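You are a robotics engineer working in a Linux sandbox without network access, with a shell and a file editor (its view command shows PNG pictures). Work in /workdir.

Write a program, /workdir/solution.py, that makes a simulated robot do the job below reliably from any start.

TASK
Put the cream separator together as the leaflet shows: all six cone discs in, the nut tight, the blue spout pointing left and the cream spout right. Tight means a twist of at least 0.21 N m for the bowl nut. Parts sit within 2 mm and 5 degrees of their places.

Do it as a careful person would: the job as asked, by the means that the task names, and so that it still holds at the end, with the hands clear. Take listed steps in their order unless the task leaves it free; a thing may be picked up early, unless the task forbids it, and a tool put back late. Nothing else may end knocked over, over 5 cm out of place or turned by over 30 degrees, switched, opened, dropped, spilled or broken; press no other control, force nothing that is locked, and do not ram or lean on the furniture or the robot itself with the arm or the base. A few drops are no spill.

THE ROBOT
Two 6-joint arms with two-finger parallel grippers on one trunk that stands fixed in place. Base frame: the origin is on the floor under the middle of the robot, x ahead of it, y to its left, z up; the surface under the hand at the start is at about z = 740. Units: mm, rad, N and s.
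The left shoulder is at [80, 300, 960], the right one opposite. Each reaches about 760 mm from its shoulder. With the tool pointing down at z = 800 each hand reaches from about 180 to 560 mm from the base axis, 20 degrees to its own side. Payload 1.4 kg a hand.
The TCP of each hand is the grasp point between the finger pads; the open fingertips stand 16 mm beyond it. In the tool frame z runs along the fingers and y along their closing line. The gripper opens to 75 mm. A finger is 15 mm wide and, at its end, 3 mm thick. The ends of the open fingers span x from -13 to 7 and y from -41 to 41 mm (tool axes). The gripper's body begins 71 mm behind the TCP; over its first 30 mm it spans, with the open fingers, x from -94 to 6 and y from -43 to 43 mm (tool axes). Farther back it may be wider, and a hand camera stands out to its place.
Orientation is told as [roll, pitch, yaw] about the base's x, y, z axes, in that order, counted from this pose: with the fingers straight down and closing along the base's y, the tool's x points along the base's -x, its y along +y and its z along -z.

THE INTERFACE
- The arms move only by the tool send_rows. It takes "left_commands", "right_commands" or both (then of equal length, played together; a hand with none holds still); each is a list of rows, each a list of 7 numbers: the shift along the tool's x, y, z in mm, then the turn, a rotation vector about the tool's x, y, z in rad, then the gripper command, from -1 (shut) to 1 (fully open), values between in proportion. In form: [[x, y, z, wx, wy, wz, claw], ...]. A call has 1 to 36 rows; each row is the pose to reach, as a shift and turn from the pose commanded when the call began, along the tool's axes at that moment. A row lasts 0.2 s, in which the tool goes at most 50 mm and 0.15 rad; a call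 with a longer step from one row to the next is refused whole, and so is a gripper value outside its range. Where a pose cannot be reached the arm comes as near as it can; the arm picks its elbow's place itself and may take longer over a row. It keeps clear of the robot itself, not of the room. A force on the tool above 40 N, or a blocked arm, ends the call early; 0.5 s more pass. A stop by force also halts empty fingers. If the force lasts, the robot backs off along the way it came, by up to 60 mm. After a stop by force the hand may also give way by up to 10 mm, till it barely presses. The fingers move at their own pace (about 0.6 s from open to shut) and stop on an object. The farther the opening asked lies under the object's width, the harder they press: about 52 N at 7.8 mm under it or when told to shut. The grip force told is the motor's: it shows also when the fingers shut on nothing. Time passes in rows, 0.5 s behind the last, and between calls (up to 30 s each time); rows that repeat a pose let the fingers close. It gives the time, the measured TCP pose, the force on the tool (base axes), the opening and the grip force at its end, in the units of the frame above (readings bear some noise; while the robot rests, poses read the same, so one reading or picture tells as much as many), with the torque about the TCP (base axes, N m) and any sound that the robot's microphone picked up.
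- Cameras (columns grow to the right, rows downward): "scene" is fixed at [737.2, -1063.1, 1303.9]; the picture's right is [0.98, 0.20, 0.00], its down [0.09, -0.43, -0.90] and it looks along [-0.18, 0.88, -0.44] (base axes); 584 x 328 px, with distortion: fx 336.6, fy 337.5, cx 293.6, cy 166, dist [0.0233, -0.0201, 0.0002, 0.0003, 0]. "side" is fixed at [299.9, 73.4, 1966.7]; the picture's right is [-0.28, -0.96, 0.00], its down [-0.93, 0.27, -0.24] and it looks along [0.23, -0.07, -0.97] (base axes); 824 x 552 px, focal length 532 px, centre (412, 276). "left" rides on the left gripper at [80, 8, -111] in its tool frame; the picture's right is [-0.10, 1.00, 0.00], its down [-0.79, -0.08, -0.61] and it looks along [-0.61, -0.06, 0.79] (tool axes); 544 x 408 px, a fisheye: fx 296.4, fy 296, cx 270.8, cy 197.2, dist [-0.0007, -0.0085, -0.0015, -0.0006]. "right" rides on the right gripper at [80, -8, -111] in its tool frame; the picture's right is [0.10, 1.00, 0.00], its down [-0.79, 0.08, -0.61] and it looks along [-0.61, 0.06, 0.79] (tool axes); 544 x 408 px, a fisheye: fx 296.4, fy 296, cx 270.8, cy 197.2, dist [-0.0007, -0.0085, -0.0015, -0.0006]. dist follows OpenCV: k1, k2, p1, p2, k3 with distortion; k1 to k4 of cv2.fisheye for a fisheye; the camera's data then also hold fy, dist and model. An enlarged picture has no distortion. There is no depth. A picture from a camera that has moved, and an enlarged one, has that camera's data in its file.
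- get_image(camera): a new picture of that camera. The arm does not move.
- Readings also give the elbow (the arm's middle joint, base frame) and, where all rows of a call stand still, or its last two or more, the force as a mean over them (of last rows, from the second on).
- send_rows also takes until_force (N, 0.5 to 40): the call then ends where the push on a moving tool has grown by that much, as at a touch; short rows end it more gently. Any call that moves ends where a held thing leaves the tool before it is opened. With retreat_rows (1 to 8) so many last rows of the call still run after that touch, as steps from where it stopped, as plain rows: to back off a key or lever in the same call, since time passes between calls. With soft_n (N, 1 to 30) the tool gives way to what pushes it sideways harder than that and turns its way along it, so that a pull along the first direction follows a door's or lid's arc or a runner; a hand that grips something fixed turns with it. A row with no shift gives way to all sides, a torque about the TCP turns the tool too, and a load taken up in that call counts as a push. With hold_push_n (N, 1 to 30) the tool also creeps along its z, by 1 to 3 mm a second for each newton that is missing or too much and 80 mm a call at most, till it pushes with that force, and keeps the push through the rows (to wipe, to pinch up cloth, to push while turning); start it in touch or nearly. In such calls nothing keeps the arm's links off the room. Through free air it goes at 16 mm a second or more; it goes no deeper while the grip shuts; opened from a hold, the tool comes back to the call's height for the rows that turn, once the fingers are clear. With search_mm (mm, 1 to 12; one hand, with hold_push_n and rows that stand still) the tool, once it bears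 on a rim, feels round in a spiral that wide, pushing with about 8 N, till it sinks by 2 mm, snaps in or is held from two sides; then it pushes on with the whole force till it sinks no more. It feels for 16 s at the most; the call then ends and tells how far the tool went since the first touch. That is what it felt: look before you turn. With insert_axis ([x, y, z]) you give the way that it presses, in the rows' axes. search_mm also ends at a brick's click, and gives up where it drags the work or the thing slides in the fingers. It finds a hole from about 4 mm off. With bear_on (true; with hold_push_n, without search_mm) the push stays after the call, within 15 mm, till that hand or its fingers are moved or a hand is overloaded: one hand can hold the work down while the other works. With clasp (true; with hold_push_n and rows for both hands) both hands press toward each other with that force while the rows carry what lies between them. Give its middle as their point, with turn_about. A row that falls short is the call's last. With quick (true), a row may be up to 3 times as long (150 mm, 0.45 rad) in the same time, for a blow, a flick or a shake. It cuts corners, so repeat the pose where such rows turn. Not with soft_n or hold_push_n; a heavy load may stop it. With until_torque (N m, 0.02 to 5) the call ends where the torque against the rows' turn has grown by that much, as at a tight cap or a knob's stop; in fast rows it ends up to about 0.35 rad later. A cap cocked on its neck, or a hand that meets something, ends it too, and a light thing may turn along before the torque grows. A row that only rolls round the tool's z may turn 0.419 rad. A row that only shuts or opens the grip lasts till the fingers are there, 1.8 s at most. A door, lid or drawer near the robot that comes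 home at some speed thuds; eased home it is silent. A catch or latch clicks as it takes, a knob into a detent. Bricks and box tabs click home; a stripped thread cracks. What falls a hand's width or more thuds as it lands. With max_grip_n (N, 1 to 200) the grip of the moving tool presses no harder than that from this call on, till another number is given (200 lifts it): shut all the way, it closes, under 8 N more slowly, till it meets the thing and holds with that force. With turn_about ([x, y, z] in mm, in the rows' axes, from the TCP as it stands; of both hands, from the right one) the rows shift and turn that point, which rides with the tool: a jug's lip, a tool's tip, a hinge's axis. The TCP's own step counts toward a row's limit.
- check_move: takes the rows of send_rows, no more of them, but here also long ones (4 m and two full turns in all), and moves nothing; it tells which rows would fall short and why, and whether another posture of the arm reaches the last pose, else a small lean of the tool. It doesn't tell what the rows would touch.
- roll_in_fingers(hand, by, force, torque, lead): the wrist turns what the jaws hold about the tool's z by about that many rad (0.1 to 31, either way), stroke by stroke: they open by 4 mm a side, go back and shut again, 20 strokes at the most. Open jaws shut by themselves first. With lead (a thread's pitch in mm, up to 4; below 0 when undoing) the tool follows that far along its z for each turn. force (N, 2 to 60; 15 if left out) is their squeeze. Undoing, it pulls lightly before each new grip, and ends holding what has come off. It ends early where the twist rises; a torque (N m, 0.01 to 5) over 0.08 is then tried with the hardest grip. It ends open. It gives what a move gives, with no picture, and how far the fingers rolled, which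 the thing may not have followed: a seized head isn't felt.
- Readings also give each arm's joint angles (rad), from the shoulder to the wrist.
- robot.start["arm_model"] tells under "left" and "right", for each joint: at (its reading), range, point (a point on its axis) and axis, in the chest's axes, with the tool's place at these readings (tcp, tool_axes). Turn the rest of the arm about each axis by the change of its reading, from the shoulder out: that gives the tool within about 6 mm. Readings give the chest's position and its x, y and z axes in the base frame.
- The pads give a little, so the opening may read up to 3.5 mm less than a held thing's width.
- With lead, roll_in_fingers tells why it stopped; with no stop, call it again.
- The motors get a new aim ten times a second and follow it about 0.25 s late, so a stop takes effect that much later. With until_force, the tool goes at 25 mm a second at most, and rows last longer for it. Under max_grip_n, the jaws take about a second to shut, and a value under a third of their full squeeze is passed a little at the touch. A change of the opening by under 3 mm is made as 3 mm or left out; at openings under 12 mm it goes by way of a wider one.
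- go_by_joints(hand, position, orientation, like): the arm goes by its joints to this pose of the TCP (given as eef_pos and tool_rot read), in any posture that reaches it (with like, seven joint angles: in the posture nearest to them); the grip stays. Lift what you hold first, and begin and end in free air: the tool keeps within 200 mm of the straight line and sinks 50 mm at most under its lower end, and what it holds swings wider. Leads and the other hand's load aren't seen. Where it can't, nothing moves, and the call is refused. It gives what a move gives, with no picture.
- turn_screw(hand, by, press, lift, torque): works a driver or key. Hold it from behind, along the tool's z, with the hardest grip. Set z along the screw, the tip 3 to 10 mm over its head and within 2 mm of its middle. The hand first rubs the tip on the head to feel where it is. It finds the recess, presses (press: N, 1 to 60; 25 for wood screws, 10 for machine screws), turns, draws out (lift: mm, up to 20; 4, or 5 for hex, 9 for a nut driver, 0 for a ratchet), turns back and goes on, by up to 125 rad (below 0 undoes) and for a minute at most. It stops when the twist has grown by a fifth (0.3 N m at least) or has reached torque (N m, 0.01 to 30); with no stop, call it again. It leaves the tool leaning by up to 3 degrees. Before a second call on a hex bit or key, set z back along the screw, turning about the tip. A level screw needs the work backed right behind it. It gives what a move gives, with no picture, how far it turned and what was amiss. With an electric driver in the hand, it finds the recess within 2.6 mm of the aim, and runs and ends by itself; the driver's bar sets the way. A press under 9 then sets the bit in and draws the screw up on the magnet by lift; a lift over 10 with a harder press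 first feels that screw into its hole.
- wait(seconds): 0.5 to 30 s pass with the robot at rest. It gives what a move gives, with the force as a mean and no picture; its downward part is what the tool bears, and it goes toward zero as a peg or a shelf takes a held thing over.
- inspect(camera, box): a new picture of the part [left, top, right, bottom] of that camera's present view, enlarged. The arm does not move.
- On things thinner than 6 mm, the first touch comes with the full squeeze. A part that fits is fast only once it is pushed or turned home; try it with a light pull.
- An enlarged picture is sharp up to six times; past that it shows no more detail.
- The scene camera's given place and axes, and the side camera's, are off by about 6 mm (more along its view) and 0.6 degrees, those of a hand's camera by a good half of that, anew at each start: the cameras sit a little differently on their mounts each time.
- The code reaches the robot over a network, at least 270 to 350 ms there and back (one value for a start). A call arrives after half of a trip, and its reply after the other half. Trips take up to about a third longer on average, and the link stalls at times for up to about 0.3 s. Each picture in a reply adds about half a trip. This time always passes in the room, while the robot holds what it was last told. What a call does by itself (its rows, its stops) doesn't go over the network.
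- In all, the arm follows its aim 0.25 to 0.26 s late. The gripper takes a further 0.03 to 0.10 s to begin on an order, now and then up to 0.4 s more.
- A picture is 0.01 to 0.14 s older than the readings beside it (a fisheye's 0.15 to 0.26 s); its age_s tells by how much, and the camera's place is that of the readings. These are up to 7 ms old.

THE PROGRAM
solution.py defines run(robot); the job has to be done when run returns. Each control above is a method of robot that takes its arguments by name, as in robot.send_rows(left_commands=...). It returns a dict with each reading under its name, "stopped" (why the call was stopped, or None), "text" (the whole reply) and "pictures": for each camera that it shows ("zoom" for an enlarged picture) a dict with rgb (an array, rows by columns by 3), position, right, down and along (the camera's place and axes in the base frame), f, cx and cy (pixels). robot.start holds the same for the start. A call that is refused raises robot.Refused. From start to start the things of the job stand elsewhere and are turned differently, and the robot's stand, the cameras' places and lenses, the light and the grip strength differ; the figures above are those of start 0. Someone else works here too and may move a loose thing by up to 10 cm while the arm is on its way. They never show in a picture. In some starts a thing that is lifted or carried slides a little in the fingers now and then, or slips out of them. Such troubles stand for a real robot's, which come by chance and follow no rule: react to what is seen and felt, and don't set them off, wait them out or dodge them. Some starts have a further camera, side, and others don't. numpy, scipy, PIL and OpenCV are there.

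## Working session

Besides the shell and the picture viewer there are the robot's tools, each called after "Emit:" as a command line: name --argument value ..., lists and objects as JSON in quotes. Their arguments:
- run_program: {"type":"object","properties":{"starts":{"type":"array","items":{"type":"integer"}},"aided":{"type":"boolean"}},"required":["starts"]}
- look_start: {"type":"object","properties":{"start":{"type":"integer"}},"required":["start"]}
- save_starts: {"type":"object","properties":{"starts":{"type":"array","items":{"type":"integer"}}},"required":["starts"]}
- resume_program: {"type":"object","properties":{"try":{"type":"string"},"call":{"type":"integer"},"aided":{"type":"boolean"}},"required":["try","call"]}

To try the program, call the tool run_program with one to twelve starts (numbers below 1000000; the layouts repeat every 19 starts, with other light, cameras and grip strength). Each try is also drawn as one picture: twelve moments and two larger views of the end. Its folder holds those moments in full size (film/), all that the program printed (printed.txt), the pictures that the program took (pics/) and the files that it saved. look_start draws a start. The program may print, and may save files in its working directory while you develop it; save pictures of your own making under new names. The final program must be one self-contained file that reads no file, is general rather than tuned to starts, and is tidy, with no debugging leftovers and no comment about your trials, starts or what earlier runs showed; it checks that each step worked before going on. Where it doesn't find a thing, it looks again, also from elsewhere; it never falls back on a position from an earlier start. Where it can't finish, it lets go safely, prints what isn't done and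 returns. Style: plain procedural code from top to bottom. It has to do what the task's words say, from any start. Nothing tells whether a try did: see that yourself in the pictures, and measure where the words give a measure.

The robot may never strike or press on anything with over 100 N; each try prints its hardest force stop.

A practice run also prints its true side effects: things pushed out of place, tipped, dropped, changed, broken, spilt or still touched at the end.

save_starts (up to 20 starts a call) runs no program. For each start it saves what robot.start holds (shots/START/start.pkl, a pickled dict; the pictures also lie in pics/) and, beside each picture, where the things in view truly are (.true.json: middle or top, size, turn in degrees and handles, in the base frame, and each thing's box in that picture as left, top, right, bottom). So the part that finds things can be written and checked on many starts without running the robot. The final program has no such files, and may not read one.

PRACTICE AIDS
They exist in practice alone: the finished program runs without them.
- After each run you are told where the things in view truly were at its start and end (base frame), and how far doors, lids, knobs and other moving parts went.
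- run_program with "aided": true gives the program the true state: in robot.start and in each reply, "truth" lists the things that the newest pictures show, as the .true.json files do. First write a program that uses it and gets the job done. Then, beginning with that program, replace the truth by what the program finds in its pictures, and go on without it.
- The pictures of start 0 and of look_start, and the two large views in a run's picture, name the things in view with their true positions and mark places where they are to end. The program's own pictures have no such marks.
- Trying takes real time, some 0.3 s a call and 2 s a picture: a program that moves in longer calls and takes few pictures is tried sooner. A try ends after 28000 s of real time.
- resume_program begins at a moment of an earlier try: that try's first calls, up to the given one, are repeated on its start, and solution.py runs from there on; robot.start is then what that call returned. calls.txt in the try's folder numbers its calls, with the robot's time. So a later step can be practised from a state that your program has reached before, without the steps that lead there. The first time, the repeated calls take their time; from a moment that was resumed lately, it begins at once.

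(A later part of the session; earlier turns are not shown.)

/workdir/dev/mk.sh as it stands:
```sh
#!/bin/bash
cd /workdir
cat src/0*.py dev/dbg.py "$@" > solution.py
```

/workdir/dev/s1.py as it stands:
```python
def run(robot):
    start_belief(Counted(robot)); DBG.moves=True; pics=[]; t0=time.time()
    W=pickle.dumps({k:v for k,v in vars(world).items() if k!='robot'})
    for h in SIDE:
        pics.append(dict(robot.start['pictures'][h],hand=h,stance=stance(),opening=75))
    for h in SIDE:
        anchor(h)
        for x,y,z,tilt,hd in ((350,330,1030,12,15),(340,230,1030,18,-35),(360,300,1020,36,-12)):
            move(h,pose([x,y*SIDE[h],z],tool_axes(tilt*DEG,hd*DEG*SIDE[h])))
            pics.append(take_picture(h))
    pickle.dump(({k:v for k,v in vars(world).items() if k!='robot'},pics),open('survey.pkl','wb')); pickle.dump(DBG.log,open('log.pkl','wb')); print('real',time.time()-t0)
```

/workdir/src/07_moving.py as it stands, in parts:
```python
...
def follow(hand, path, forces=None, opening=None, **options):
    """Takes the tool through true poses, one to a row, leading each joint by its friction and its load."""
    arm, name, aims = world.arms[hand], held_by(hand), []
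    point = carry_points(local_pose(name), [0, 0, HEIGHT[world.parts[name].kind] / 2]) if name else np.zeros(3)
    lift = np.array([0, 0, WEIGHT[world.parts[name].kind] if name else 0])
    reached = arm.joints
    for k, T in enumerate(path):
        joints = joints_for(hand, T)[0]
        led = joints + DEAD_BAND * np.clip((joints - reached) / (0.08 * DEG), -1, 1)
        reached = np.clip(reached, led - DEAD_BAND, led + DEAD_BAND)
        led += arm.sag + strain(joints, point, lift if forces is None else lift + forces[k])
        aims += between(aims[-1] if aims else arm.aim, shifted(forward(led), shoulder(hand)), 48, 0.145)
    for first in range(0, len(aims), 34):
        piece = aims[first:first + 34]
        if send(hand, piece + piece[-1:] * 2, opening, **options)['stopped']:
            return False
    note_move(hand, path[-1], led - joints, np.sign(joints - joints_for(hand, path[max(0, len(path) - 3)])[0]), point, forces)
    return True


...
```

Emit:
run_program --starts '[19,20,21,22,23,24,25,26,27,28,29,30]'

```text
start 19: the program ran to its end; ended at 28 s after 17 calls; force stops 0; side effects: none; picture: runs/025_start19/film.png
truly, at the start (base frame, mm): sealing ring middle [395.0, 323.0, 762.0], turned -91.0 degrees; cone disc middle [394.0, 235.0, 769.0], turned -91.0 degrees; cone disc middle [393.0, 147.0, 769.0], turned -91.0 degrees; cone disc middle [392.0, 59.0, 769.0], turned -91.0 degrees; cone disc middle [485.0, 322.0, 769.0], turned -91.0 degrees; cone disc middle [484.0, 234.0, 769.0], turned -91.0 degrees; cone disc middle [483.0, 146.0, 769.0], turned -91.0 degrees; necked disc middle [482.0, 58.0, 778.0], turned -91.0 degrees; bowl hood middle [479.0, -68.0, 773.0], turned -83.0 degrees; milk spout middle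 [646.0, 53.0, 770.0], turned 117.0 degrees; cream spout middle [436.0, -312.0, 761.0], turned -96.0 degrees; float chamber middle [648.0, -283.0, 768.0], turned 103.0 degrees; float middle [526.0, -559.0, 752.0], turned -35.0 degrees; milk can middle [707.0, -496.0, 783.0], turned -154.0 degrees; bowl nut middle [395.0, -79.0, 746.0], turned -22.0 degrees; peg board middle [439.0, 191.0, 760.0], turned -91.0 degrees
truly, at the end (base frame, mm): sealing ring middle [395.0, 323.0, 762.0], turned -91.0 degrees; cone disc middle [394.0, 235.0, 769.0], turned -91.0 degrees; cone disc middle [393.0, 147.0, 769.0], turned -91.0 degrees; cone disc middle [392.0, 59.0, 769.0], turned -91.0 degrees; cone disc middle [485.0, 322.0, 769.0], turned -91.0 degrees; cone disc middle [484.0, 234.0, 769.0], turned -91.0 degrees; cone disc middle [483.0, 146.0, 769.0], turned -91.0 degrees; necked disc middle [482.0, 58.0, 778.0], turned -91.0 degrees; bowl hood middle [479.0, -68.0, 773.0], turned -83.0 degrees; milk spout middle [646.0, 53.0, 770.0], turned 117.0 degrees; cream spout middle [436.0, -312.0, 761.0], turned -96.0 degrees; float chamber middle [648.0, -283.0, 768.0], turned 103.0 degrees; float middle [526.0, -559.0, 752.0], turned -35.0 degrees; milk can middle [707.0, -496.0, 783.0], turned -154.0 degrees; bowl nut middle [395.0, -79.0, 746.0], turned -22.0 degrees; peg board middle [439.0, 191.0, 760.0], turned -91.0 degrees
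      mv l err [-0.9 -0.3 -0.3  0.  -0.  -0.2] sag [0. 0. 0. 0. 0. 0.]
      mv l err [ 0.3  0.6 -0.2 -0.1 -0.1  0. ] sag [ 0.   0.1 -0.1  0.  -0.  -0. ]
      RETAKE [ 0.6 -0.2  0.3]
      mv l err [-0.   0.4  0.9 -0.  -0.   0.1] sag [-0.   0.1 -0.1  0.1 -0.  -0.1]
      mv r err [ 0.4  0.4 -0.1 -0.   0.1  0.3] sag [0. 0. 0. 0. 0. 0.]
      mv r err [-0.3 -0.3  0.  -0.  -0.2 -0.3] sag [-0.  -0.1  0.  -0.   0.   0. ]
      RETAKE [-0.9  0.3  0.4]
      mv r err [ 0.2 -0.1  0.4 -0.1 -0.1  0. ] sag [-0.  0. -0.  0. -0. -0.]
      RETAKE [-0.5  0.4  0.5]
real 21.812419414520264

start 20: the program ran to its end; ended at 28 s after 16 calls; force stops 0; side effects: none; picture: runs/025_start20/film.png
truly, at the start (base frame, mm): sealing ring middle [478.0, 301.0, 762.0], turned -96.0 degrees; cone disc middle [469.0, 213.0, 769.0], turned -96.0 degrees; cone disc middle [461.0, 125.0, 769.0], turned -96.0 degrees; cone disc middle [452.0, 38.0, 769.0], turned -96.0 degrees; cone disc middle [568.0, 292.0, 769.0], turned -96.0 degrees; cone disc middle [559.0, 204.0, 769.0], turned -96.0 degrees; cone disc middle [550.0, 117.0, 769.0], turned -96.0 degrees; necked disc middle [541.0, 29.0, 778.0], turned -96.0 degrees; bowl hood middle [502.0, -100.0, 773.0], turned -138.0 degrees; milk spout middle [705.0, 67.0, 770.0], turned 84.0 degrees; cream spout middle [554.0, -289.0, 761.0], turned -96.0 degrees; float chamber middle [805.0, -247.0, 768.0], turned 73.0 degrees; float middle [515.0, -559.0, 752.0], turned 7.0 degrees; milk can middle [701.0, -527.0, 783.0], turned 81.0 degrees; bowl nut middle [409.0, -176.0, 746.0], turned -9.0 degrees; peg board middle [510.0, 165.0, 760.0], turned -96.0 degrees
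truly, at the end (base frame, mm): sealing ring middle [478.0, 301.0, 762.0], turned -96.0 degrees; cone disc middle [469.0, 213.0, 769.0], turned -96.0 degrees; cone disc middle [461.0, 125.0, 769.0], turned -96.0 degrees; cone disc middle [452.0, 38.0, 769.0], turned -96.0 degrees; cone disc middle [568.0, 292.0, 769.0], turned -96.0 degrees; cone disc middle [559.0, 204.0, 769.0], turned -96.0 degrees; cone disc middle [550.0, 117.0, 769.0], turned -96.0 degrees; necked disc middle [541.0, 29.0, 778.0], turned -96.0 degrees; bowl hood middle [502.0, -100.0, 773.0], turned -138.0 degrees; milk spout middle [705.0, 67.0, 770.0], turned 84.0 degrees; cream spout middle [554.0, -289.0, 761.0], turned -96.0 degrees; float chamber middle [805.0, -247.0, 768.0], turned 73.0 degrees; float middle [515.0, -559.0, 752.0], turned 7.0 degrees; milk can middle [701.0, -527.0, 783.0], turned 81.0 degrees; bowl nut middle [409.0, -176.0, 746.0], turned -9.0 degrees; peg board middle [510.0, 165.0, 760.0], turned -96.0 degrees
      mv l err [-1.   0.3 -0.9 -0.   0.3 -0.2] sag [0. 0. 0. 0. 0. 0.]
      mv l err [ 1.1 -0.5  0.9 -0.  -0.2  0.1] sag [-0.  -0.  -0.  -0.  -0.  -0.1]
      RETAKE [-0.5 -0.9  0.6]
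      mv l err [-0.5 -0.9  0.2  0.1  0.  -0.1] sag [-0. -0.  0. -0.  0. -0.]
      RETAKE [-0.8 -0.3  1. ]
      mv r err [-1.1  0.1 -1.   0.   0.2  0.2] sag [0. 0. 0. 0. 0. 0.]
      mv r err [ 0.2 -0.1  1.1 -0.2 -0.2 -0.2] sag [-0.   0.  -0.1 -0.   0.   0.1]
      mv r err [-0.1  0.2 -0.2  0.1  0.2  0.2] sag [-0.   0.  -0.  -0.  -0.1 -0. ]
real 20.070016145706177

start 21: the program ran to its end; ended at 28 s after 16 calls; force stops 0; side effects: none; picture: runs/025_start21/film.png
truly, at the start (base frame, mm): sealing ring middle [446.0, 349.0, 762.0], turned -93.0 degrees; cone disc middle [443.0, 261.0, 769.0], turned -93.0 degrees; cone disc middle [439.0, 173.0, 769.0], turned -93.0 degrees; cone disc middle [435.0, 85.0, 769.0], turned -93.0 degrees; cone disc middle [536.0, 345.0, 769.0], turned -93.0 degrees; cone disc middle [532.0, 257.0, 769.0], turned -93.0 degrees; cone disc middle [529.0, 169.0, 769.0], turned -93.0 degrees; necked disc middle [525.0, 81.0, 778.0], turned -93.0 degrees; bowl hood middle [751.0, -243.0, 773.0], turned 122.0 degrees; milk spout middle [670.0, 162.0, 770.0], turned -93.0 degrees; cream spout middle [448.0, -285.0, 761.0], turned -79.0 degrees; float chamber middle [621.0, -296.0, 768.0], turned -87.0 degrees; float middle [488.0, -573.0, 752.0], turned 53.0 degrees; milk can middle [680.0, -534.0, 783.0], turned 73.0 degrees; bowl nut middle [471.0, -50.0, 746.0], turned 95.0 degrees; peg board middle [486.0, 215.0, 760.0], turned -93.0 degrees
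truly, at the end (base frame, mm): sealing ring middle [446.0, 349.0, 762.0], turned -93.0 degrees; cone disc middle [443.0, 261.0, 769.0], turned -93.0 degrees; cone disc middle [439.0, 173.0, 769.0], turned -93.0 degrees; cone disc middle [435.0, 85.0, 769.0], turned -93.0 degrees; cone disc middle [536.0, 345.0, 769.0], turned -93.0 degrees; cone disc middle [532.0, 257.0, 769.0], turned -93.0 degrees; cone disc middle [529.0, 169.0, 769.0], turned -93.0 degrees; necked disc middle [525.0, 81.0, 778.0], turned -93.0 degrees; bowl hood middle [751.0, -243.0, 773.0], turned 122.0 degrees; milk spout middle [670.0, 162.0, 770.0], turned -93.0 degrees; cream spout middle [448.0, -285.0, 761.0], turned -79.0 degrees; float chamber middle [621.0, -296.0, 768.0], turned -87.0 degrees; float middle [488.0, -573.0, 752.0], turned 53.0 degrees; milk can middle [680.0, -534.0, 783.0], turned 73.0 degrees; bowl nut middle [471.0, -50.0, 746.0], turned 95.0 degrees; peg board middle [486.0, 215.0, 760.0], turned -93.0 degrees
      mv l err [-0.8  0.3  0.2  0.1  0.3 -0.1] sag [0. 0. 0. 0. 0. 0.]
      mv l err [-0.1 -0.1 -0.2 -0.1 -0.1  0.2] sag [ 0.  -0.   0.  -0.1  0.  -0. ]
      RETAKE [0.7 0.  0.1]
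      mv l err [ 0.2 -0.6 -0.5 -0.  -0.1 -0.2] sag [-0.  0. -0. -0.  0.  0.]
      mv r err [-0.7  0.4  0.4  0.1  0.1  0.2] sag [0. 0. 0. 0. 0. 0.]
      RETAKE [ 0.5 -0.3 -0. ]
      mv r err [ 0.2 -1.1 -0.2 -0.1 -0.3 -0.4] sag [-0.  0.  0. -0.  0.  0.]
      mv r err [ 0.5  0.6  0.3 -0.   0.1  0.2] sag [ 0.   0.1 -0.1  0.  -0.  -0. ]
real 17.628233194351196

start 22: the program ran to its end; ended at 29 s after 18 calls; force stops 0; side effects: none; picture: runs/025_start22/film.png
truly, at the start (base frame, mm): sealing ring middle [409.0, 363.0, 762.0], turned -86.0 degrees; cone disc middle [416.0, 275.0, 769.0], turned -86.0 degrees; cone disc middle [422.0, 187.0, 769.0], turned -86.0 degrees; cone disc middle [428.0, 100.0, 769.0], turned -86.0 degrees; cone disc middle [499.0, 369.0, 769.0], turned -86.0 degrees; cone disc middle [505.0, 281.0, 769.0], turned -86.0 degrees; cone disc middle [511.0, 194.0, 769.0], turned -86.0 degrees; necked disc middle [518.0, 106.0, 778.0], turned -86.0 degrees; bowl hood middle [747.0, 32.0, 773.0], turned -108.0 degrees; milk spout middle [642.0, 317.0, 770.0], turned 87.0 degrees; cream spout middle [495.0, -137.0, 761.0], turned -97.0 degrees; float chamber middle [711.0, -96.0, 768.0], turned -179.0 degrees; float middle [461.0, -381.0, 752.0], turned -82.0 degrees; milk can middle [661.0, -392.0, 783.0], turned 113.0 degrees; bowl nut middle [437.0, 22.0, 746.0], turned -150.0 degrees; peg board middle [463.0, 234.0, 760.0], turned -86.0 degrees
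truly, at the end (base frame, mm): sealing ring middle [409.0, 363.0, 762.0], turned -86.0 degrees; cone disc middle [416.0, 275.0, 769.0], turned -86.0 degrees; cone disc middle [422.0, 187.0, 769.0], turned -86.0 degrees; cone disc middle [428.0, 100.0, 769.0], turned -86.0 degrees; cone disc middle [499.0, 369.0, 769.0], turned -86.0 degrees; cone disc middle [505.0, 281.0, 769.0], turned -86.0 degrees; cone disc middle [511.0, 194.0, 769.0], turned -86.0 degrees; necked disc middle [518.0, 106.0, 778.0], turned -86.0 degrees; bowl hood middle [747.0, 32.0, 773.0], turned -108.0 degrees; milk spout middle [642.0, 317.0, 770.0], turned 87.0 degrees; cream spout middle [495.0, -137.0, 761.0], turned -97.0 degrees; float chamber middle [711.0, -96.0, 768.0], turned -179.0 degrees; float middle [461.0, -381.0, 752.0], turned -82.0 degrees; milk can middle [661.0, -392.0, 783.0], turned 113.0 degrees; bowl nut middle [437.0, 22.0, 746.0], turned -150.0 degrees; peg board middle [463.0, 234.0, 760.0], turned -86.0 degrees
      mv l err [ 0.5 -1.1 -0.5  0.1  0.2 -0.1] sag [0. 0. 0. 0. 0. 0.]
      mv l err [ 0.1  1.4  0.5 -0.2 -0.1  0. ] sag [ 0.1 -0.1  0.  -0.   0.   0. ]
      RETAKE [-0.3  1.  -0.7]
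      mv l err [-0.7  0.2  0.7  0.  -0.  -0. ] sag [-0. -0.  0. -0. -0. -0.]
      RETAKE [-0.1  0.3 -1.1]
      mv r err [ 0.9  0.4 -0.3  0.   0.1  0.2] sag [0. 0. 0. 0. 0. 0.]
      mv r err [ 0.7  0.   0.1  0.  -0.  -0. ] sag [-0.  -0.1  0.1 -0.   0.   0. ]
      RETAKE [ 0.3 -0.7  0.2]
      mv r err [-0.3 -0.6  0.4 -0.1 -0.1  0.1] sag [-0.  -0.1  0.1 -0.   0.   0. ]
      RETAKE [-0.  -0.5 -0.4]
real 23.239697694778442

start 23: the program ran to its end; ended at 30 s after 18 calls; force stops 0; side effects: none; picture: runs/025_start23/film.png
truly, at the start (base frame, mm): sealing ring middle [437.0, 328.0, 762.0], turned -97.0 degrees; cone disc middle [426.0, 241.0, 769.0], turned -97.0 degrees; cone disc middle [416.0, 154.0, 769.0], turned -97.0 degrees; cone disc middle [405.0, 66.0, 769.0], turned -97.0 degrees; cone disc middle [526.0, 318.0, 769.0], turned -97.0 degrees; cone disc middle [515.0, 230.0, 769.0], turned -97.0 degrees; cone disc middle [505.0, 143.0, 769.0], turned -97.0 degrees; necked disc middle [494.0, 56.0, 778.0], turned -97.0 degrees; bowl hood middle [491.0, -130.0, 773.0], turned -84.0 degrees; milk spout middle [659.0, 141.0, 770.0], turned -84.0 degrees; cream spout middle [426.0, -286.0, 761.0], turned -89.0 degrees; float chamber middle [696.0, -210.0, 768.0], turned -132.0 degrees; float middle [504.0, -440.0, 752.0], turned 87.0 degrees; milk can middle [799.0, -486.0, 783.0], turned 53.0 degrees; bowl nut middle [457.0, -43.0, 746.0], turned 161.0 degrees; peg board middle [465.0, 192.0, 760.0], turned -97.0 degrees
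truly, at the end (base frame, mm): sealing ring middle [437.0, 328.0, 762.0], turned -97.0 degrees; cone disc middle [426.0, 241.0, 769.0], turned -97.0 degrees; cone disc middle [416.0, 154.0, 769.0], turned -97.0 degrees; cone disc middle [405.0, 66.0, 769.0], turned -97.0 degrees; cone disc middle [526.0, 318.0, 769.0], turned -97.0 degrees; cone disc middle [515.0, 230.0, 769.0], turned -97.0 degrees; cone disc middle [505.0, 143.0, 769.0], turned -97.0 degrees; necked disc middle [494.0, 56.0, 778.0], turned -97.0 degrees; bowl hood middle [491.0, -130.0, 773.0], turned -84.0 degrees; milk spout middle [659.0, 141.0, 770.0], turned -84.0 degrees; cream spout middle [426.0, -286.0, 761.0], turned -89.0 degrees; float chamber middle [696.0, -210.0, 768.0], turned -132.0 degrees; float middle [504.0, -440.0, 752.0], turned 87.0 degrees; milk can middle [799.0, -486.0, 783.0], turned 53.0 degrees; bowl nut middle [457.0, -43.0, 746.0], turned 161.0 degrees; peg board middle [465.0, 192.0, 760.0], turned -97.0 degrees
      mv l err [-0.3 -1.4 -0.5 -0.2  0.2 -0.4] sag [0. 0. 0. 0. 0. 0.]
      RETAKE [-0.1  0.7  0.6]
      mv l err [-0.3  0.8  0.5  0.  -0.2  0.2] sag [ 0. -0. -0. -0. -0. -0.]
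      RETAKE [-0.6 -0.7  0.7]
      mv l err [-0.5  0.8  0.6 -0.1 -0.   0. ] sag [ 0.  0. -0. -0. -0. -0.]
      RETAKE [-0.8 -0.2  1.2]
      mv r err [-0.5 -0.6  0.4  0.   0.1  0.1] sag [0. 0. 0. 0. 0. 0.]
      mv r err [-0.5  0.1  0.2 -0.2 -0.2 -0. ] sag [ 0.  -0.   0.  -0.1  0.   0. ]
      RETAKE [0.3 0.6 0.2]
      mv r err [-0.1  0.   0.3  0.   0.1 -0.1] sag [-0.  0. -0. -0. -0.  0.]
real 21.895057439804077

start 24: the program ran to its end; ended at 30 s after 16 calls; force stops 0; side effects: none; picture: runs/025_start24/film.png
truly, at the start (base frame, mm): sealing ring middle [432.0, 464.0, 762.0], turned -91.0 degrees; cone disc middle [430.0, 376.0, 769.0], turned -91.0 degrees; cone disc middle [429.0, 288.0, 769.0], turned -91.0 degrees; cone disc middle [427.0, 200.0, 769.0], turned -91.0 degrees; cone disc middle [522.0, 462.0, 769.0], turned -91.0 degrees; cone disc middle [520.0, 374.0, 769.0], turned -91.0 degrees; cone disc middle [519.0, 286.0, 769.0], turned -91.0 degrees; necked disc middle [517.0, 198.0, 778.0], turned -91.0 degrees; bowl hood middle [481.0, 13.0, 773.0], turned -174.0 degrees; milk spout middle [680.0, 236.0, 770.0], turned 121.0 degrees; cream spout middle [541.0, -225.0, 761.0], turned -65.0 degrees; float chamber middle [773.0, -49.0, 768.0], turned 61.0 degrees; float middle [488.0, -451.0, 752.0], turned -83.0 degrees; milk can middle [709.0, -452.0, 783.0], turned 178.0 degrees; bowl nut middle [413.0, -66.0, 746.0], turned -48.0 degrees; peg board middle [474.0, 331.0, 760.0], turned -91.0 degrees
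truly, at the end (base frame, mm): sealing ring middle [432.0, 464.0, 762.0], turned -91.0 degrees; cone disc middle [430.0, 376.0, 769.0], turned -91.0 degrees; cone disc middle [429.0, 288.0, 769.0], turned -91.0 degrees; cone disc middle [427.0, 200.0, 769.0], turned -91.0 degrees; cone disc middle [522.0, 462.0, 769.0], turned -91.0 degrees; cone disc middle [520.0, 374.0, 769.0], turned -91.0 degrees; cone disc middle [519.0, 286.0, 769.0], turned -91.0 degrees; necked disc middle [517.0, 198.0, 778.0], turned -91.0 degrees; bowl hood middle [481.0, 13.0, 773.0], turned -174.0 degrees; milk spout middle [680.0, 236.0, 770.0], turned 121.0 degrees; cream spout middle [541.0, -225.0, 761.0], turned -65.0 degrees; float chamber middle [773.0, -49.0, 768.0], turned 61.0 degrees; float middle [488.0, -451.0, 752.0], turned -83.0 degrees; milk can middle [709.0, -452.0, 783.0], turned 178.0 degrees; bowl nut middle [413.0, -66.0, 746.0], turned -48.0 degrees; peg board middle [474.0, 331.0, 760.0], turned -91.0 degrees
      mv l err [-0.  -0.9  0.7  0.1  0.4 -0. ] sag [0. 0. 0. 0. 0. 0.]
      mv l err [-1.   0.1 -1.9 -0.1 -0.   0.1] sag [ 0.1 -0.1  0.1 -0.1  0.   0. ]
      RETAKE [-1.1 -0.2  0.2]
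      mv l err [ 0.   1.1  1.1 -0.  -0.1  0.1] sag [ 0.1 -0.  -0.  -0.   0.   0.1]
      RETAKE [-0.8 -0.1  0.5]
      mv r err [ 0.9  0.7 -1.4  0.1  0.1 -0. ] sag [0. 0. 0. 0. 0. 0.]
      mv r err [-0.1 -1.4  0.1 -0.1 -0.1 -0.3] sag [-0.  -0.1 -0.   0.   0.  -0. ]
      mv r err [ 0.4  0.2  0.3  0.  -0.   0.1] sag [ 0.  -0.  -0.1  0.1 -0.  -0. ]
real 19.11870241165161

start 25: the program ran to its end; ended at 29 s after 17 calls; force stops 0; side effects: none; picture: runs/025_start25/film.png
truly, at the start (base frame, mm): sealing ring middle [458.0, 345.0, 762.0], turned -97.0 degrees; cone disc middle [447.0, 257.0, 769.0], turned -97.0 degrees; cone disc middle [437.0, 170.0, 769.0], turned -97.0 degrees; cone disc middle [427.0, 83.0, 769.0], turned -97.0 degrees; cone disc middle [547.0, 334.0, 769.0], turned -97.0 degrees; cone disc middle [537.0, 247.0, 769.0], turned -97.0 degrees; cone disc middle [526.0, 159.0, 769.0], turned -97.0 degrees; necked disc middle [516.0, 72.0, 778.0], turned -97.0 degrees; bowl hood middle [477.0, -69.0, 773.0], turned 94.0 degrees; milk spout middle [689.0, 189.0, 770.0], turned 93.0 degrees; cream spout middle [442.0, -340.0, 761.0], turned -99.0 degrees; float chamber middle [695.0, -235.0, 768.0], turned 6.0 degrees; float middle [486.0, -566.0, 752.0], turned 114.0 degrees; milk can middle [656.0, -449.0, 783.0], turned -93.0 degrees; bowl nut middle [365.0, -55.0, 746.0], turned 119.0 degrees; peg board middle [487.0, 208.0, 760.0], turned -97.0 degrees
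truly, at the end (base frame, mm): sealing ring middle [458.0, 345.0, 762.0], turned -97.0 degrees; cone disc middle [447.0, 257.0, 769.0], turned -97.0 degrees; cone disc middle [437.0, 170.0, 769.0], turned -97.0 degrees; cone disc middle [427.0, 83.0, 769.0], turned -97.0 degrees; cone disc middle [547.0, 334.0, 769.0], turned -97.0 degrees; cone disc middle [537.0, 247.0, 769.0], turned -97.0 degrees; cone disc middle [526.0, 159.0, 769.0], turned -97.0 degrees; necked disc middle [516.0, 72.0, 778.0], turned -97.0 degrees; bowl hood middle [477.0, -69.0, 773.0], turned 94.0 degrees; milk spout middle [689.0, 189.0, 770.0], turned 93.0 degrees; cream spout middle [442.0, -340.0, 761.0], turned -99.0 degrees; float chamber middle [695.0, -235.0, 768.0], turned 6.0 degrees; float middle [486.0, -566.0, 752.0], turned 114.0 degrees; milk can middle [656.0, -449.0, 783.0], turned -93.0 degrees; bowl nut middle [365.0, -55.0, 746.0], turned 119.0 degrees; peg board middle [487.0, 208.0, 760.0], turned -97.0 degrees
      mv l err [-0.8  0.9  0.2 -0.1  0.1  0. ] sag [0. 0. 0. 0. 0. 0.]
      mv l err [ 0.1  0.5 -0.1 -0.  -0.   0.1] sag [-0.1  0.  -0.  -0.  -0.  -0. ]
      RETAKE [-1.2  0.1  0.2]
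      mv l err [ 0.1 -0.3  0.6  0.1 -0.1  0.1] sag [-0.1  0.  -0.  -0.  -0.  -0. ]
      mv r err [ 0.7 -0.4  0.5 -0.1  0.   0.1] sag [0. 0. 0. 0. 0. 0.]
      mv r err [-0.  -0.2 -0.2  0.1 -0.1 -0.2] sag [-0.  -0.1  0.1 -0.  -0.   0. ]
      RETAKE [0.9 0.2 0. ]
      mv r err [-0.9 -0.2  0.   0.  -0.1  0.2] sag [ 0. -0.  0.  0. -0. -0.]
      RETAKE [ 0.8 -0.   0.1]
real 21.89847731590271

start 26: the program ran to its end; ended at 29 s after 15 calls; force stops 0; side effects: none; picture: runs/025_start26/film.png
truly, at the start (base frame, mm): sealing ring middle [450.0, 340.0, 762.0], turned -92.0 degrees; cone disc middle [448.0, 252.0, 769.0], turned -92.0 degrees; cone disc middle [445.0, 164.0, 769.0], turned -92.0 degrees; cone disc middle [442.0, 76.0, 769.0], turned -92.0 degrees; cone disc middle [540.0, 337.0, 769.0], turned -92.0 degrees; cone disc middle [538.0, 249.0, 769.0], turned -92.0 degrees; cone disc middle [535.0, 161.0, 769.0], turned -92.0 degrees; necked disc middle [532.0, 73.0, 778.0], turned -92.0 degrees; bowl hood middle [491.0, -71.0, 773.0], turned 93.0 degrees; milk spout middle [719.0, 139.0, 770.0], turned -21.0 degrees; cream spout middle [490.0, -244.0, 761.0], turned -77.0 degrees; float chamber middle [713.0, -163.0, 768.0], turned 143.0 degrees; float middle [457.0, -412.0, 752.0], turned -147.0 degrees; milk can middle [730.0, -448.0, 783.0], turned 102.0 degrees; bowl nut middle [421.0, -34.0, 746.0], turned -98.0 degrees; peg board middle [491.0, 206.0, 760.0], turned -92.0 degrees
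truly, at the end (base frame, mm): sealing ring middle [450.0, 340.0, 762.0], turned -92.0 degrees; cone disc middle [448.0, 252.0, 769.0], turned -92.0 degrees; cone disc middle [445.0, 164.0, 769.0], turned -92.0 degrees; cone disc middle [442.0, 76.0, 769.0], turned -92.0 degrees; cone disc middle [540.0, 337.0, 769.0], turned -92.0 degrees; cone disc middle [538.0, 249.0, 769.0], turned -92.0 degrees; cone disc middle [535.0, 161.0, 769.0], turned -92.0 degrees; necked disc middle [532.0, 73.0, 778.0], turned -92.0 degrees; bowl hood middle [491.0, -71.0, 773.0], turned 93.0 degrees; milk spout middle [719.0, 139.0, 770.0], turned -21.0 degrees; cream spout middle [490.0, -244.0, 761.0], turned -77.0 degrees; float chamber middle [713.0, -163.0, 768.0], turned 143.0 degrees; float middle [457.0, -412.0, 752.0], turned -147.0 degrees; milk can middle [730.0, -448.0, 783.0], turned 102.0 degrees; bowl nut middle [421.0, -34.0, 746.0], turned -98.0 degrees; peg board middle [491.0, 206.0, 760.0], turned -92.0 degrees
      mv l err [-0.6  0.1  0.1  0.1  0.2  0.1] sag [0. 0. 0. 0. 0. 0.]
      mv l err [ 0.3  0.5  0.6 -0.  -0.2  0.3] sag [ 0.  -0.   0.  -0.1  0.   0. ]
      RETAKE [ 0.6 -0.3 -0.2]
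      mv l err [ 0.1 -0.3 -0.1  0.2  0.  -0.2] sag [-0.   0.   0.  -0.   0.1  0.1]
      mv r err [ 0.6 -0.1 -0.5  0.   0.2  0.3] sag [0. 0. 0. 0. 0. 0.]
      mv r err [ 0.4 -0.6  0.4 -0.1 -0.1 -0.7] sag [-0.  -0.1  0.1 -0.   0.   0.1]
      mv r err [-0.8  0.7  0.2 -0.1 -0.2  0.1] sag [ 0.  -0.1  0.1 -0.  -0.1 -0.1]
real 20.056476593017578

start 27: the program ran to its end; ended at 29 s after 17 calls; force stops 0; side effects: none; picture: runs/025_start27/film.png
truly, at the start (base frame, mm): sealing ring middle [404.0, 320.0, 762.0], turned -89.0 degrees; cone disc middle [407.0, 232.0, 769.0], turned -89.0 degrees; cone disc middle [409.0, 144.0, 769.0], turned -89.0 degrees; cone disc middle [411.0, 56.0, 769.0], turned -89.0 degrees; cone disc middle [494.0, 322.0, 769.0], turned -89.0 degrees; cone disc middle [497.0, 234.0, 769.0], turned -89.0 degrees; cone disc middle [499.0, 146.0, 769.0], turned -89.0 degrees; necked disc middle [501.0, 58.0, 778.0], turned -89.0 degrees; bowl hood middle [612.0, 9.0, 773.0], turned -109.0 degrees; milk spout middle [642.0, 215.0, 770.0], turned 105.0 degrees; cream spout middle [517.0, -260.0, 761.0], turned -97.0 degrees; float chamber middle [794.0, -229.0, 768.0], turned -105.0 degrees; float middle [440.0, -553.0, 752.0], turned -94.0 degrees; milk can middle [700.0, -530.0, 783.0], turned -60.0 degrees; bowl nut middle [482.0, -33.0, 746.0], turned 37.0 degrees; peg board middle [453.0, 189.0, 760.0], turned -89.0 degrees
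truly, at the end (base frame, mm): sealing ring middle [404.0, 320.0, 762.0], turned -89.0 degrees; cone disc middle [407.0, 232.0, 769.0], turned -89.0 degrees; cone disc middle [409.0, 144.0, 769.0], turned -89.0 degrees; cone disc middle [411.0, 56.0, 769.0], turned -89.0 degrees; cone disc middle [494.0, 322.0, 769.0], turned -89.0 degrees; cone disc middle [497.0, 234.0, 769.0], turned -89.0 degrees; cone disc middle [499.0, 146.0, 769.0], turned -89.0 degrees; necked disc middle [501.0, 58.0, 778.0], turned -89.0 degrees; bowl hood middle [612.0, 9.0, 773.0], turned -109.0 degrees; milk spout middle [642.0, 215.0, 770.0], turned 105.0 degrees; cream spout middle [517.0, -260.0, 761.0], turned -97.0 degrees; float chamber middle [794.0, -229.0, 768.0], turned -105.0 degrees; float middle [440.0, -553.0, 752.0], turned -94.0 degrees; milk can middle [700.0, -530.0, 783.0], turned -60.0 degrees; bowl nut middle [482.0, -33.0, 746.0], turned 37.0 degrees; peg board middle [453.0, 189.0, 760.0], turned -89.0 degrees
      mv l err [-0.9 -0.1 -1.  -0.   0.2 -0.3] sag [0. 0. 0. 0. 0. 0.]
      mv l err [-0.3  0.9  0.   0.1 -0.2  0.5] sag [ 0.   0.  -0.1 -0.  -0.  -0.1]
      RETAKE [-0.3  0.6 -0.4]
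      mv l err [-0.6  0.   0.3 -0.1  0.1 -0.2] sag [-0.   0.1 -0.1  0.1  0.1  0. ]
      RETAKE [-0.3  0.4 -0.5]
      mv r err [-0.9 -0.3 -0.3  0.   0.2  0. ] sag [0. 0. 0. 0. 0. 0.]
      RETAKE [0.1 0.9 0.3]
      mv r err [ 0.1 -1.  -0.1  0.  -0.  -0.2] sag [ 0. -0. -0. -0.  0.  0.]
      mv r err [ 0.6 -0.1  1.   0.  -0.1  0.2] sag [ 0.1  0.  -0.  -0.  -0.   0. ]
real 21.57815909385681

start 28: the program ran to its end; ended at 29 s after 17 calls; force stops 0; side effects: none; picture: runs/025_start28/film.png
truly, at the start (base frame, mm): sealing ring middle [404.0, 325.0, 762.0], turned -92.0 degrees; cone disc middle [402.0, 238.0, 769.0], turned -92.0 degrees; cone disc middle [399.0, 150.0, 769.0], turned -92.0 degrees; cone disc middle [397.0, 62.0, 769.0], turned -92.0 degrees; cone disc middle [494.0, 323.0, 769.0], turned -92.0 degrees; cone disc middle [492.0, 235.0, 769.0], turned -92.0 degrees; cone disc middle [489.0, 147.0, 769.0], turned -92.0 degrees; necked disc middle [487.0, 59.0, 778.0], turned -92.0 degrees; bowl hood middle [598.0, 24.0, 773.0], turned -72.0 degrees; milk spout middle [646.0, 247.0, 770.0], turned 72.0 degrees; cream spout middle [481.0, -276.0, 761.0], turned 14.0 degrees; float chamber middle [772.0, -156.0, 768.0], turned -9.0 degrees; float middle [420.0, -548.0, 752.0], turned -175.0 degrees; milk can middle [616.0, -484.0, 783.0], turned -86.0 degrees; bowl nut middle [450.0, -63.0, 746.0], turned -160.0 degrees; peg board middle [445.0, 192.0, 760.0], turned -92.0 degrees
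truly, at the end (base frame, mm): sealing ring middle [404.0, 325.0, 762.0], turned -92.0 degrees; cone disc middle [402.0, 238.0, 769.0], turned -92.0 degrees; cone disc middle [399.0, 150.0, 769.0], turned -92.0 degrees; cone disc middle [397.0, 62.0, 769.0], turned -92.0 degrees; cone disc middle [494.0, 323.0, 769.0], turned -92.0 degrees; cone disc middle [492.0, 235.0, 769.0], turned -92.0 degrees; cone disc middle [489.0, 147.0, 769.0], turned -92.0 degrees; necked disc middle [487.0, 59.0, 778.0], turned -92.0 degrees; bowl hood middle [598.0, 24.0, 773.0], turned -72.0 degrees; milk spout middle [646.0, 247.0, 770.0], turned 72.0 degrees; cream spout middle [481.0, -276.0, 761.0], turned 14.0 degrees; float chamber middle [772.0, -156.0, 768.0], turned -9.0 degrees; float middle [420.0, -548.0, 752.0], turned -175.0 degrees; milk can middle [616.0, -484.0, 783.0], turned -86.0 degrees; bowl nut middle [450.0, -63.0, 746.0], turned -160.0 degrees; peg board middle [445.0, 192.0, 760.0], turned -92.0 degrees
      mv l err [ 0.3 -1.2  0.1 -0.   0.2 -0.2] sag [0. 0. 0. 0. 0. 0.]
      mv l err [-0.4  0.8  0.  -0.1 -0.1  0.2] sag [ 0.1 -0.1  0.1 -0.1  0.   0. ]
      RETAKE [-0.7 -0.9  0.3]
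      mv l err [ 0.3  1.2 -0.5  0.  -0.1  0.1] sag [ 0. -0.  0. -0. -0.  0.]
      RETAKE [-0.4 -0.6  1. ]
      mv r err [-0.3  0.9  0.8 -0.  -0.1  0.1] sag [0. 0. 0. 0. 0. 0.]
      mv r err [-0.9 -1.3 -0.4  0.1 -0.1 -0.1] sag [-0.  0.  0. -0. -0. -0.]
      RETAKE [0.3 0.6 0.2]
      mv r err [ 0.6 -1.   1.2  0.   0.1 -0.1] sag [ 0.   0.1 -0.1  0.   0.  -0. ]
real 19.027721166610718

start 29: the program ran to its end; ended at 28 s after 16 calls; force stops 0; side effects: none; picture: runs/025_start29/film.png
truly, at the start (base frame, mm): sealing ring middle [456.0, 461.0, 762.0], turned -90.0 degrees; cone disc middle [457.0, 373.0, 769.0], turned -90.0 degrees; cone disc middle [458.0, 285.0, 769.0], turned -90.0 degrees; cone disc middle [458.0, 197.0, 769.0], turned -90.0 degrees; cone disc middle [546.0, 461.0, 769.0], turned -90.0 degrees; cone disc middle [547.0, 373.0, 769.0], turned -90.0 degrees; cone disc middle [548.0, 285.0, 769.0], turned -90.0 degrees; necked disc middle [548.0, 197.0, 778.0], turned -90.0 degrees; bowl hood middle [503.0, 70.0, 773.0], turned 68.0 degrees; milk spout middle [684.0, 337.0, 770.0], turned 96.0 degrees; cream spout middle [537.0, -179.0, 761.0], turned 88.0 degrees; float chamber middle [765.0, -99.0, 768.0], turned -141.0 degrees; float middle [557.0, -413.0, 752.0], turned -176.0 degrees; milk can middle [762.0, -344.0, 783.0], turned 96.0 degrees; bowl nut middle [419.0, 37.0, 746.0], turned 126.0 degrees; peg board middle [502.0, 329.0, 760.0], turned -90.0 degrees
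truly, at the end (base frame, mm): sealing ring middle [456.0, 461.0, 762.0], turned -90.0 degrees; cone disc middle [457.0, 373.0, 769.0], turned -90.0 degrees; cone disc middle [458.0, 285.0, 769.0], turned -90.0 degrees; cone disc middle [458.0, 197.0, 769.0], turned -90.0 degrees; cone disc middle [546.0, 461.0, 769.0], turned -90.0 degrees; cone disc middle [547.0, 373.0, 769.0], turned -90.0 degrees; cone disc middle [548.0, 285.0, 769.0], turned -90.0 degrees; necked disc middle [548.0, 197.0, 778.0], turned -90.0 degrees; bowl hood middle [503.0, 70.0, 773.0], turned 68.0 degrees; milk spout middle [684.0, 337.0, 770.0], turned 96.0 degrees; cream spout middle [537.0, -179.0, 761.0], turned 88.0 degrees; float chamber middle [765.0, -99.0, 768.0], turned -141.0 degrees; float middle [557.0, -413.0, 752.0], turned -176.0 degrees; milk can middle [762.0, -344.0, 783.0], turned 96.0 degrees; bowl nut middle [419.0, 37.0, 746.0], turned 126.0 degrees; peg board middle [502.0, 329.0, 760.0], turned -90.0 degrees
      mv l err [-0.1 -1.1 -0.5 -0.   0.2 -0.2] sag [0. 0. 0. 0. 0. 0.]
      mv l err [-0.1  1.  -1.3  0.1 -0.   0.3] sag [ 0.1 -0.   0.  -0.   0.   0. ]
      RETAKE [-0.6 -0.1 -0.1]
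      mv l err [ 0.   0.9  0.3 -0.   0.  -0.2] sag [ 0.  -0.  -0.1  0.   0.1  0. ]
      RETAKE [-0.4 -0.2  0.4]
      mv r err [-0.7 -0.2 -0.3 -0.   0.3 -0. ] sag [0. 0. 0. 0. 0. 0.]
      mv r err [ 0.4 -0.6 -0.4  0.  -0.  -0.1] sag [ 0.  -0.   0.  -0.1 -0.   0. ]
      mv r err [-0.3  0.6  0.2 -0.2 -0.  -0. ] sag [ 0. -0. -0. -0. -0.  0.]
real 19.608705759048462

start 30: the program ran to its end; ended at 27 s after 15 calls; force stops 0; side effects: none; picture: runs/025_start30/film.png
truly, at the start (base frame, mm): sealing ring middle [428.0, 343.0, 762.0], turned -95.0 degrees; cone disc middle [421.0, 255.0, 769.0], turned -95.0 degrees; cone disc middle [413.0, 168.0, 769.0], turned -95.0 degrees; cone disc middle [406.0, 80.0, 769.0], turned -95.0 degrees; cone disc middle [518.0, 335.0, 769.0], turned -95.0 degrees; cone disc middle [510.0, 248.0, 769.0], turned -95.0 degrees; cone disc middle [503.0, 160.0, 769.0], turned -95.0 degrees; necked disc middle [496.0, 72.0, 778.0], turned -95.0 degrees; bowl hood middle [751.0, -44.0, 773.0], turned -176.0 degrees; milk spout middle [644.0, 142.0, 770.0], turned 95.0 degrees; cream spout middle [437.0, -280.0, 761.0], turned -89.0 degrees; float chamber middle [706.0, -243.0, 768.0], turned -47.0 degrees; float middle [486.0, -553.0, 752.0], turned -176.0 degrees; milk can middle [678.0, -501.0, 783.0], turned 140.0 degrees; bowl nut middle [425.0, -55.0, 746.0], turned -134.0 degrees; peg board middle [462.0, 208.0, 760.0], turned -95.0 degrees
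truly, at the end (base frame, mm): sealing ring middle [428.0, 343.0, 762.0], turned -95.0 degrees; cone disc middle [421.0, 255.0, 769.0], turned -95.0 degrees; cone disc middle [413.0, 168.0, 769.0], turned -95.0 degrees; cone disc middle [406.0, 80.0, 769.0], turned -95.0 degrees; cone disc middle [518.0, 335.0, 769.0], turned -95.0 degrees; cone disc middle [510.0, 248.0, 769.0], turned -95.0 degrees; cone disc middle [503.0, 160.0, 769.0], turned -95.0 degrees; necked disc middle [496.0, 72.0, 778.0], turned -95.0 degrees; bowl hood middle [751.0, -44.0, 773.0], turned -176.0 degrees; milk spout middle [644.0, 142.0, 770.0], turned 95.0 degrees; cream spout middle [437.0, -280.0, 761.0], turned -89.0 degrees; float chamber middle [706.0, -243.0, 768.0], turned -47.0 degrees; float middle [486.0, -553.0, 752.0], turned -176.0 degrees; milk can middle [678.0, -501.0, 783.0], turned 140.0 degrees; bowl nut middle [425.0, -55.0, 746.0], turned -134.0 degrees; peg board middle [462.0, 208.0, 760.0], turned -95.0 degrees
      mv l err [-1.2  0.8  0.1 -0.  -0.2  0.1] sag [0. 0. 0. 0. 0. 0.]
      mv l err [-0.5 -0.2  0.3 -0.  -0.   0.2] sag [-0.   0.1 -0.1  0.  -0.  -0. ]
      RETAKE [-0.9 -0.4 -0.2]
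      mv l err [ 0.5  0.7  0.9  0.  -0.2 -0. ] sag [-0.   0.1 -0.1  0.   0.   0.1]
      mv r err [ 0.3 -0.2 -0.7 -0.1  0.2  0.3] sag [0. 0. 0. 0. 0. 0.]
      mv r err [ 0.3 -0.8 -0.1  0.1 -0.2 -0.1] sag [-0.  -0.   0.   0.  -0.   0.1]
      mv r err [ 0.4  0.8  0.6  0.  -0.   0.1] sag [ 0.  -0.  -0.   0.1 -0.   0.1]
real 16.365331888198853
```

```bash
cd /workdir && sed -i 's/piece + piece\[-1:\] \* 2/piece + piece[-1:] * (4 if first + 32 >= len(aims) else 0)/; s/range(0, len(aims), 34)/range(0, len(aims), 32)/; s/aims\[first:first + 34\]/aims[first:first + 32]/' src/07_moving.py && sed -i 's/DBG.moves=True; //' dev/s1.py && dev/mk.sh dev/s1.py
```

```text
(no output)
```

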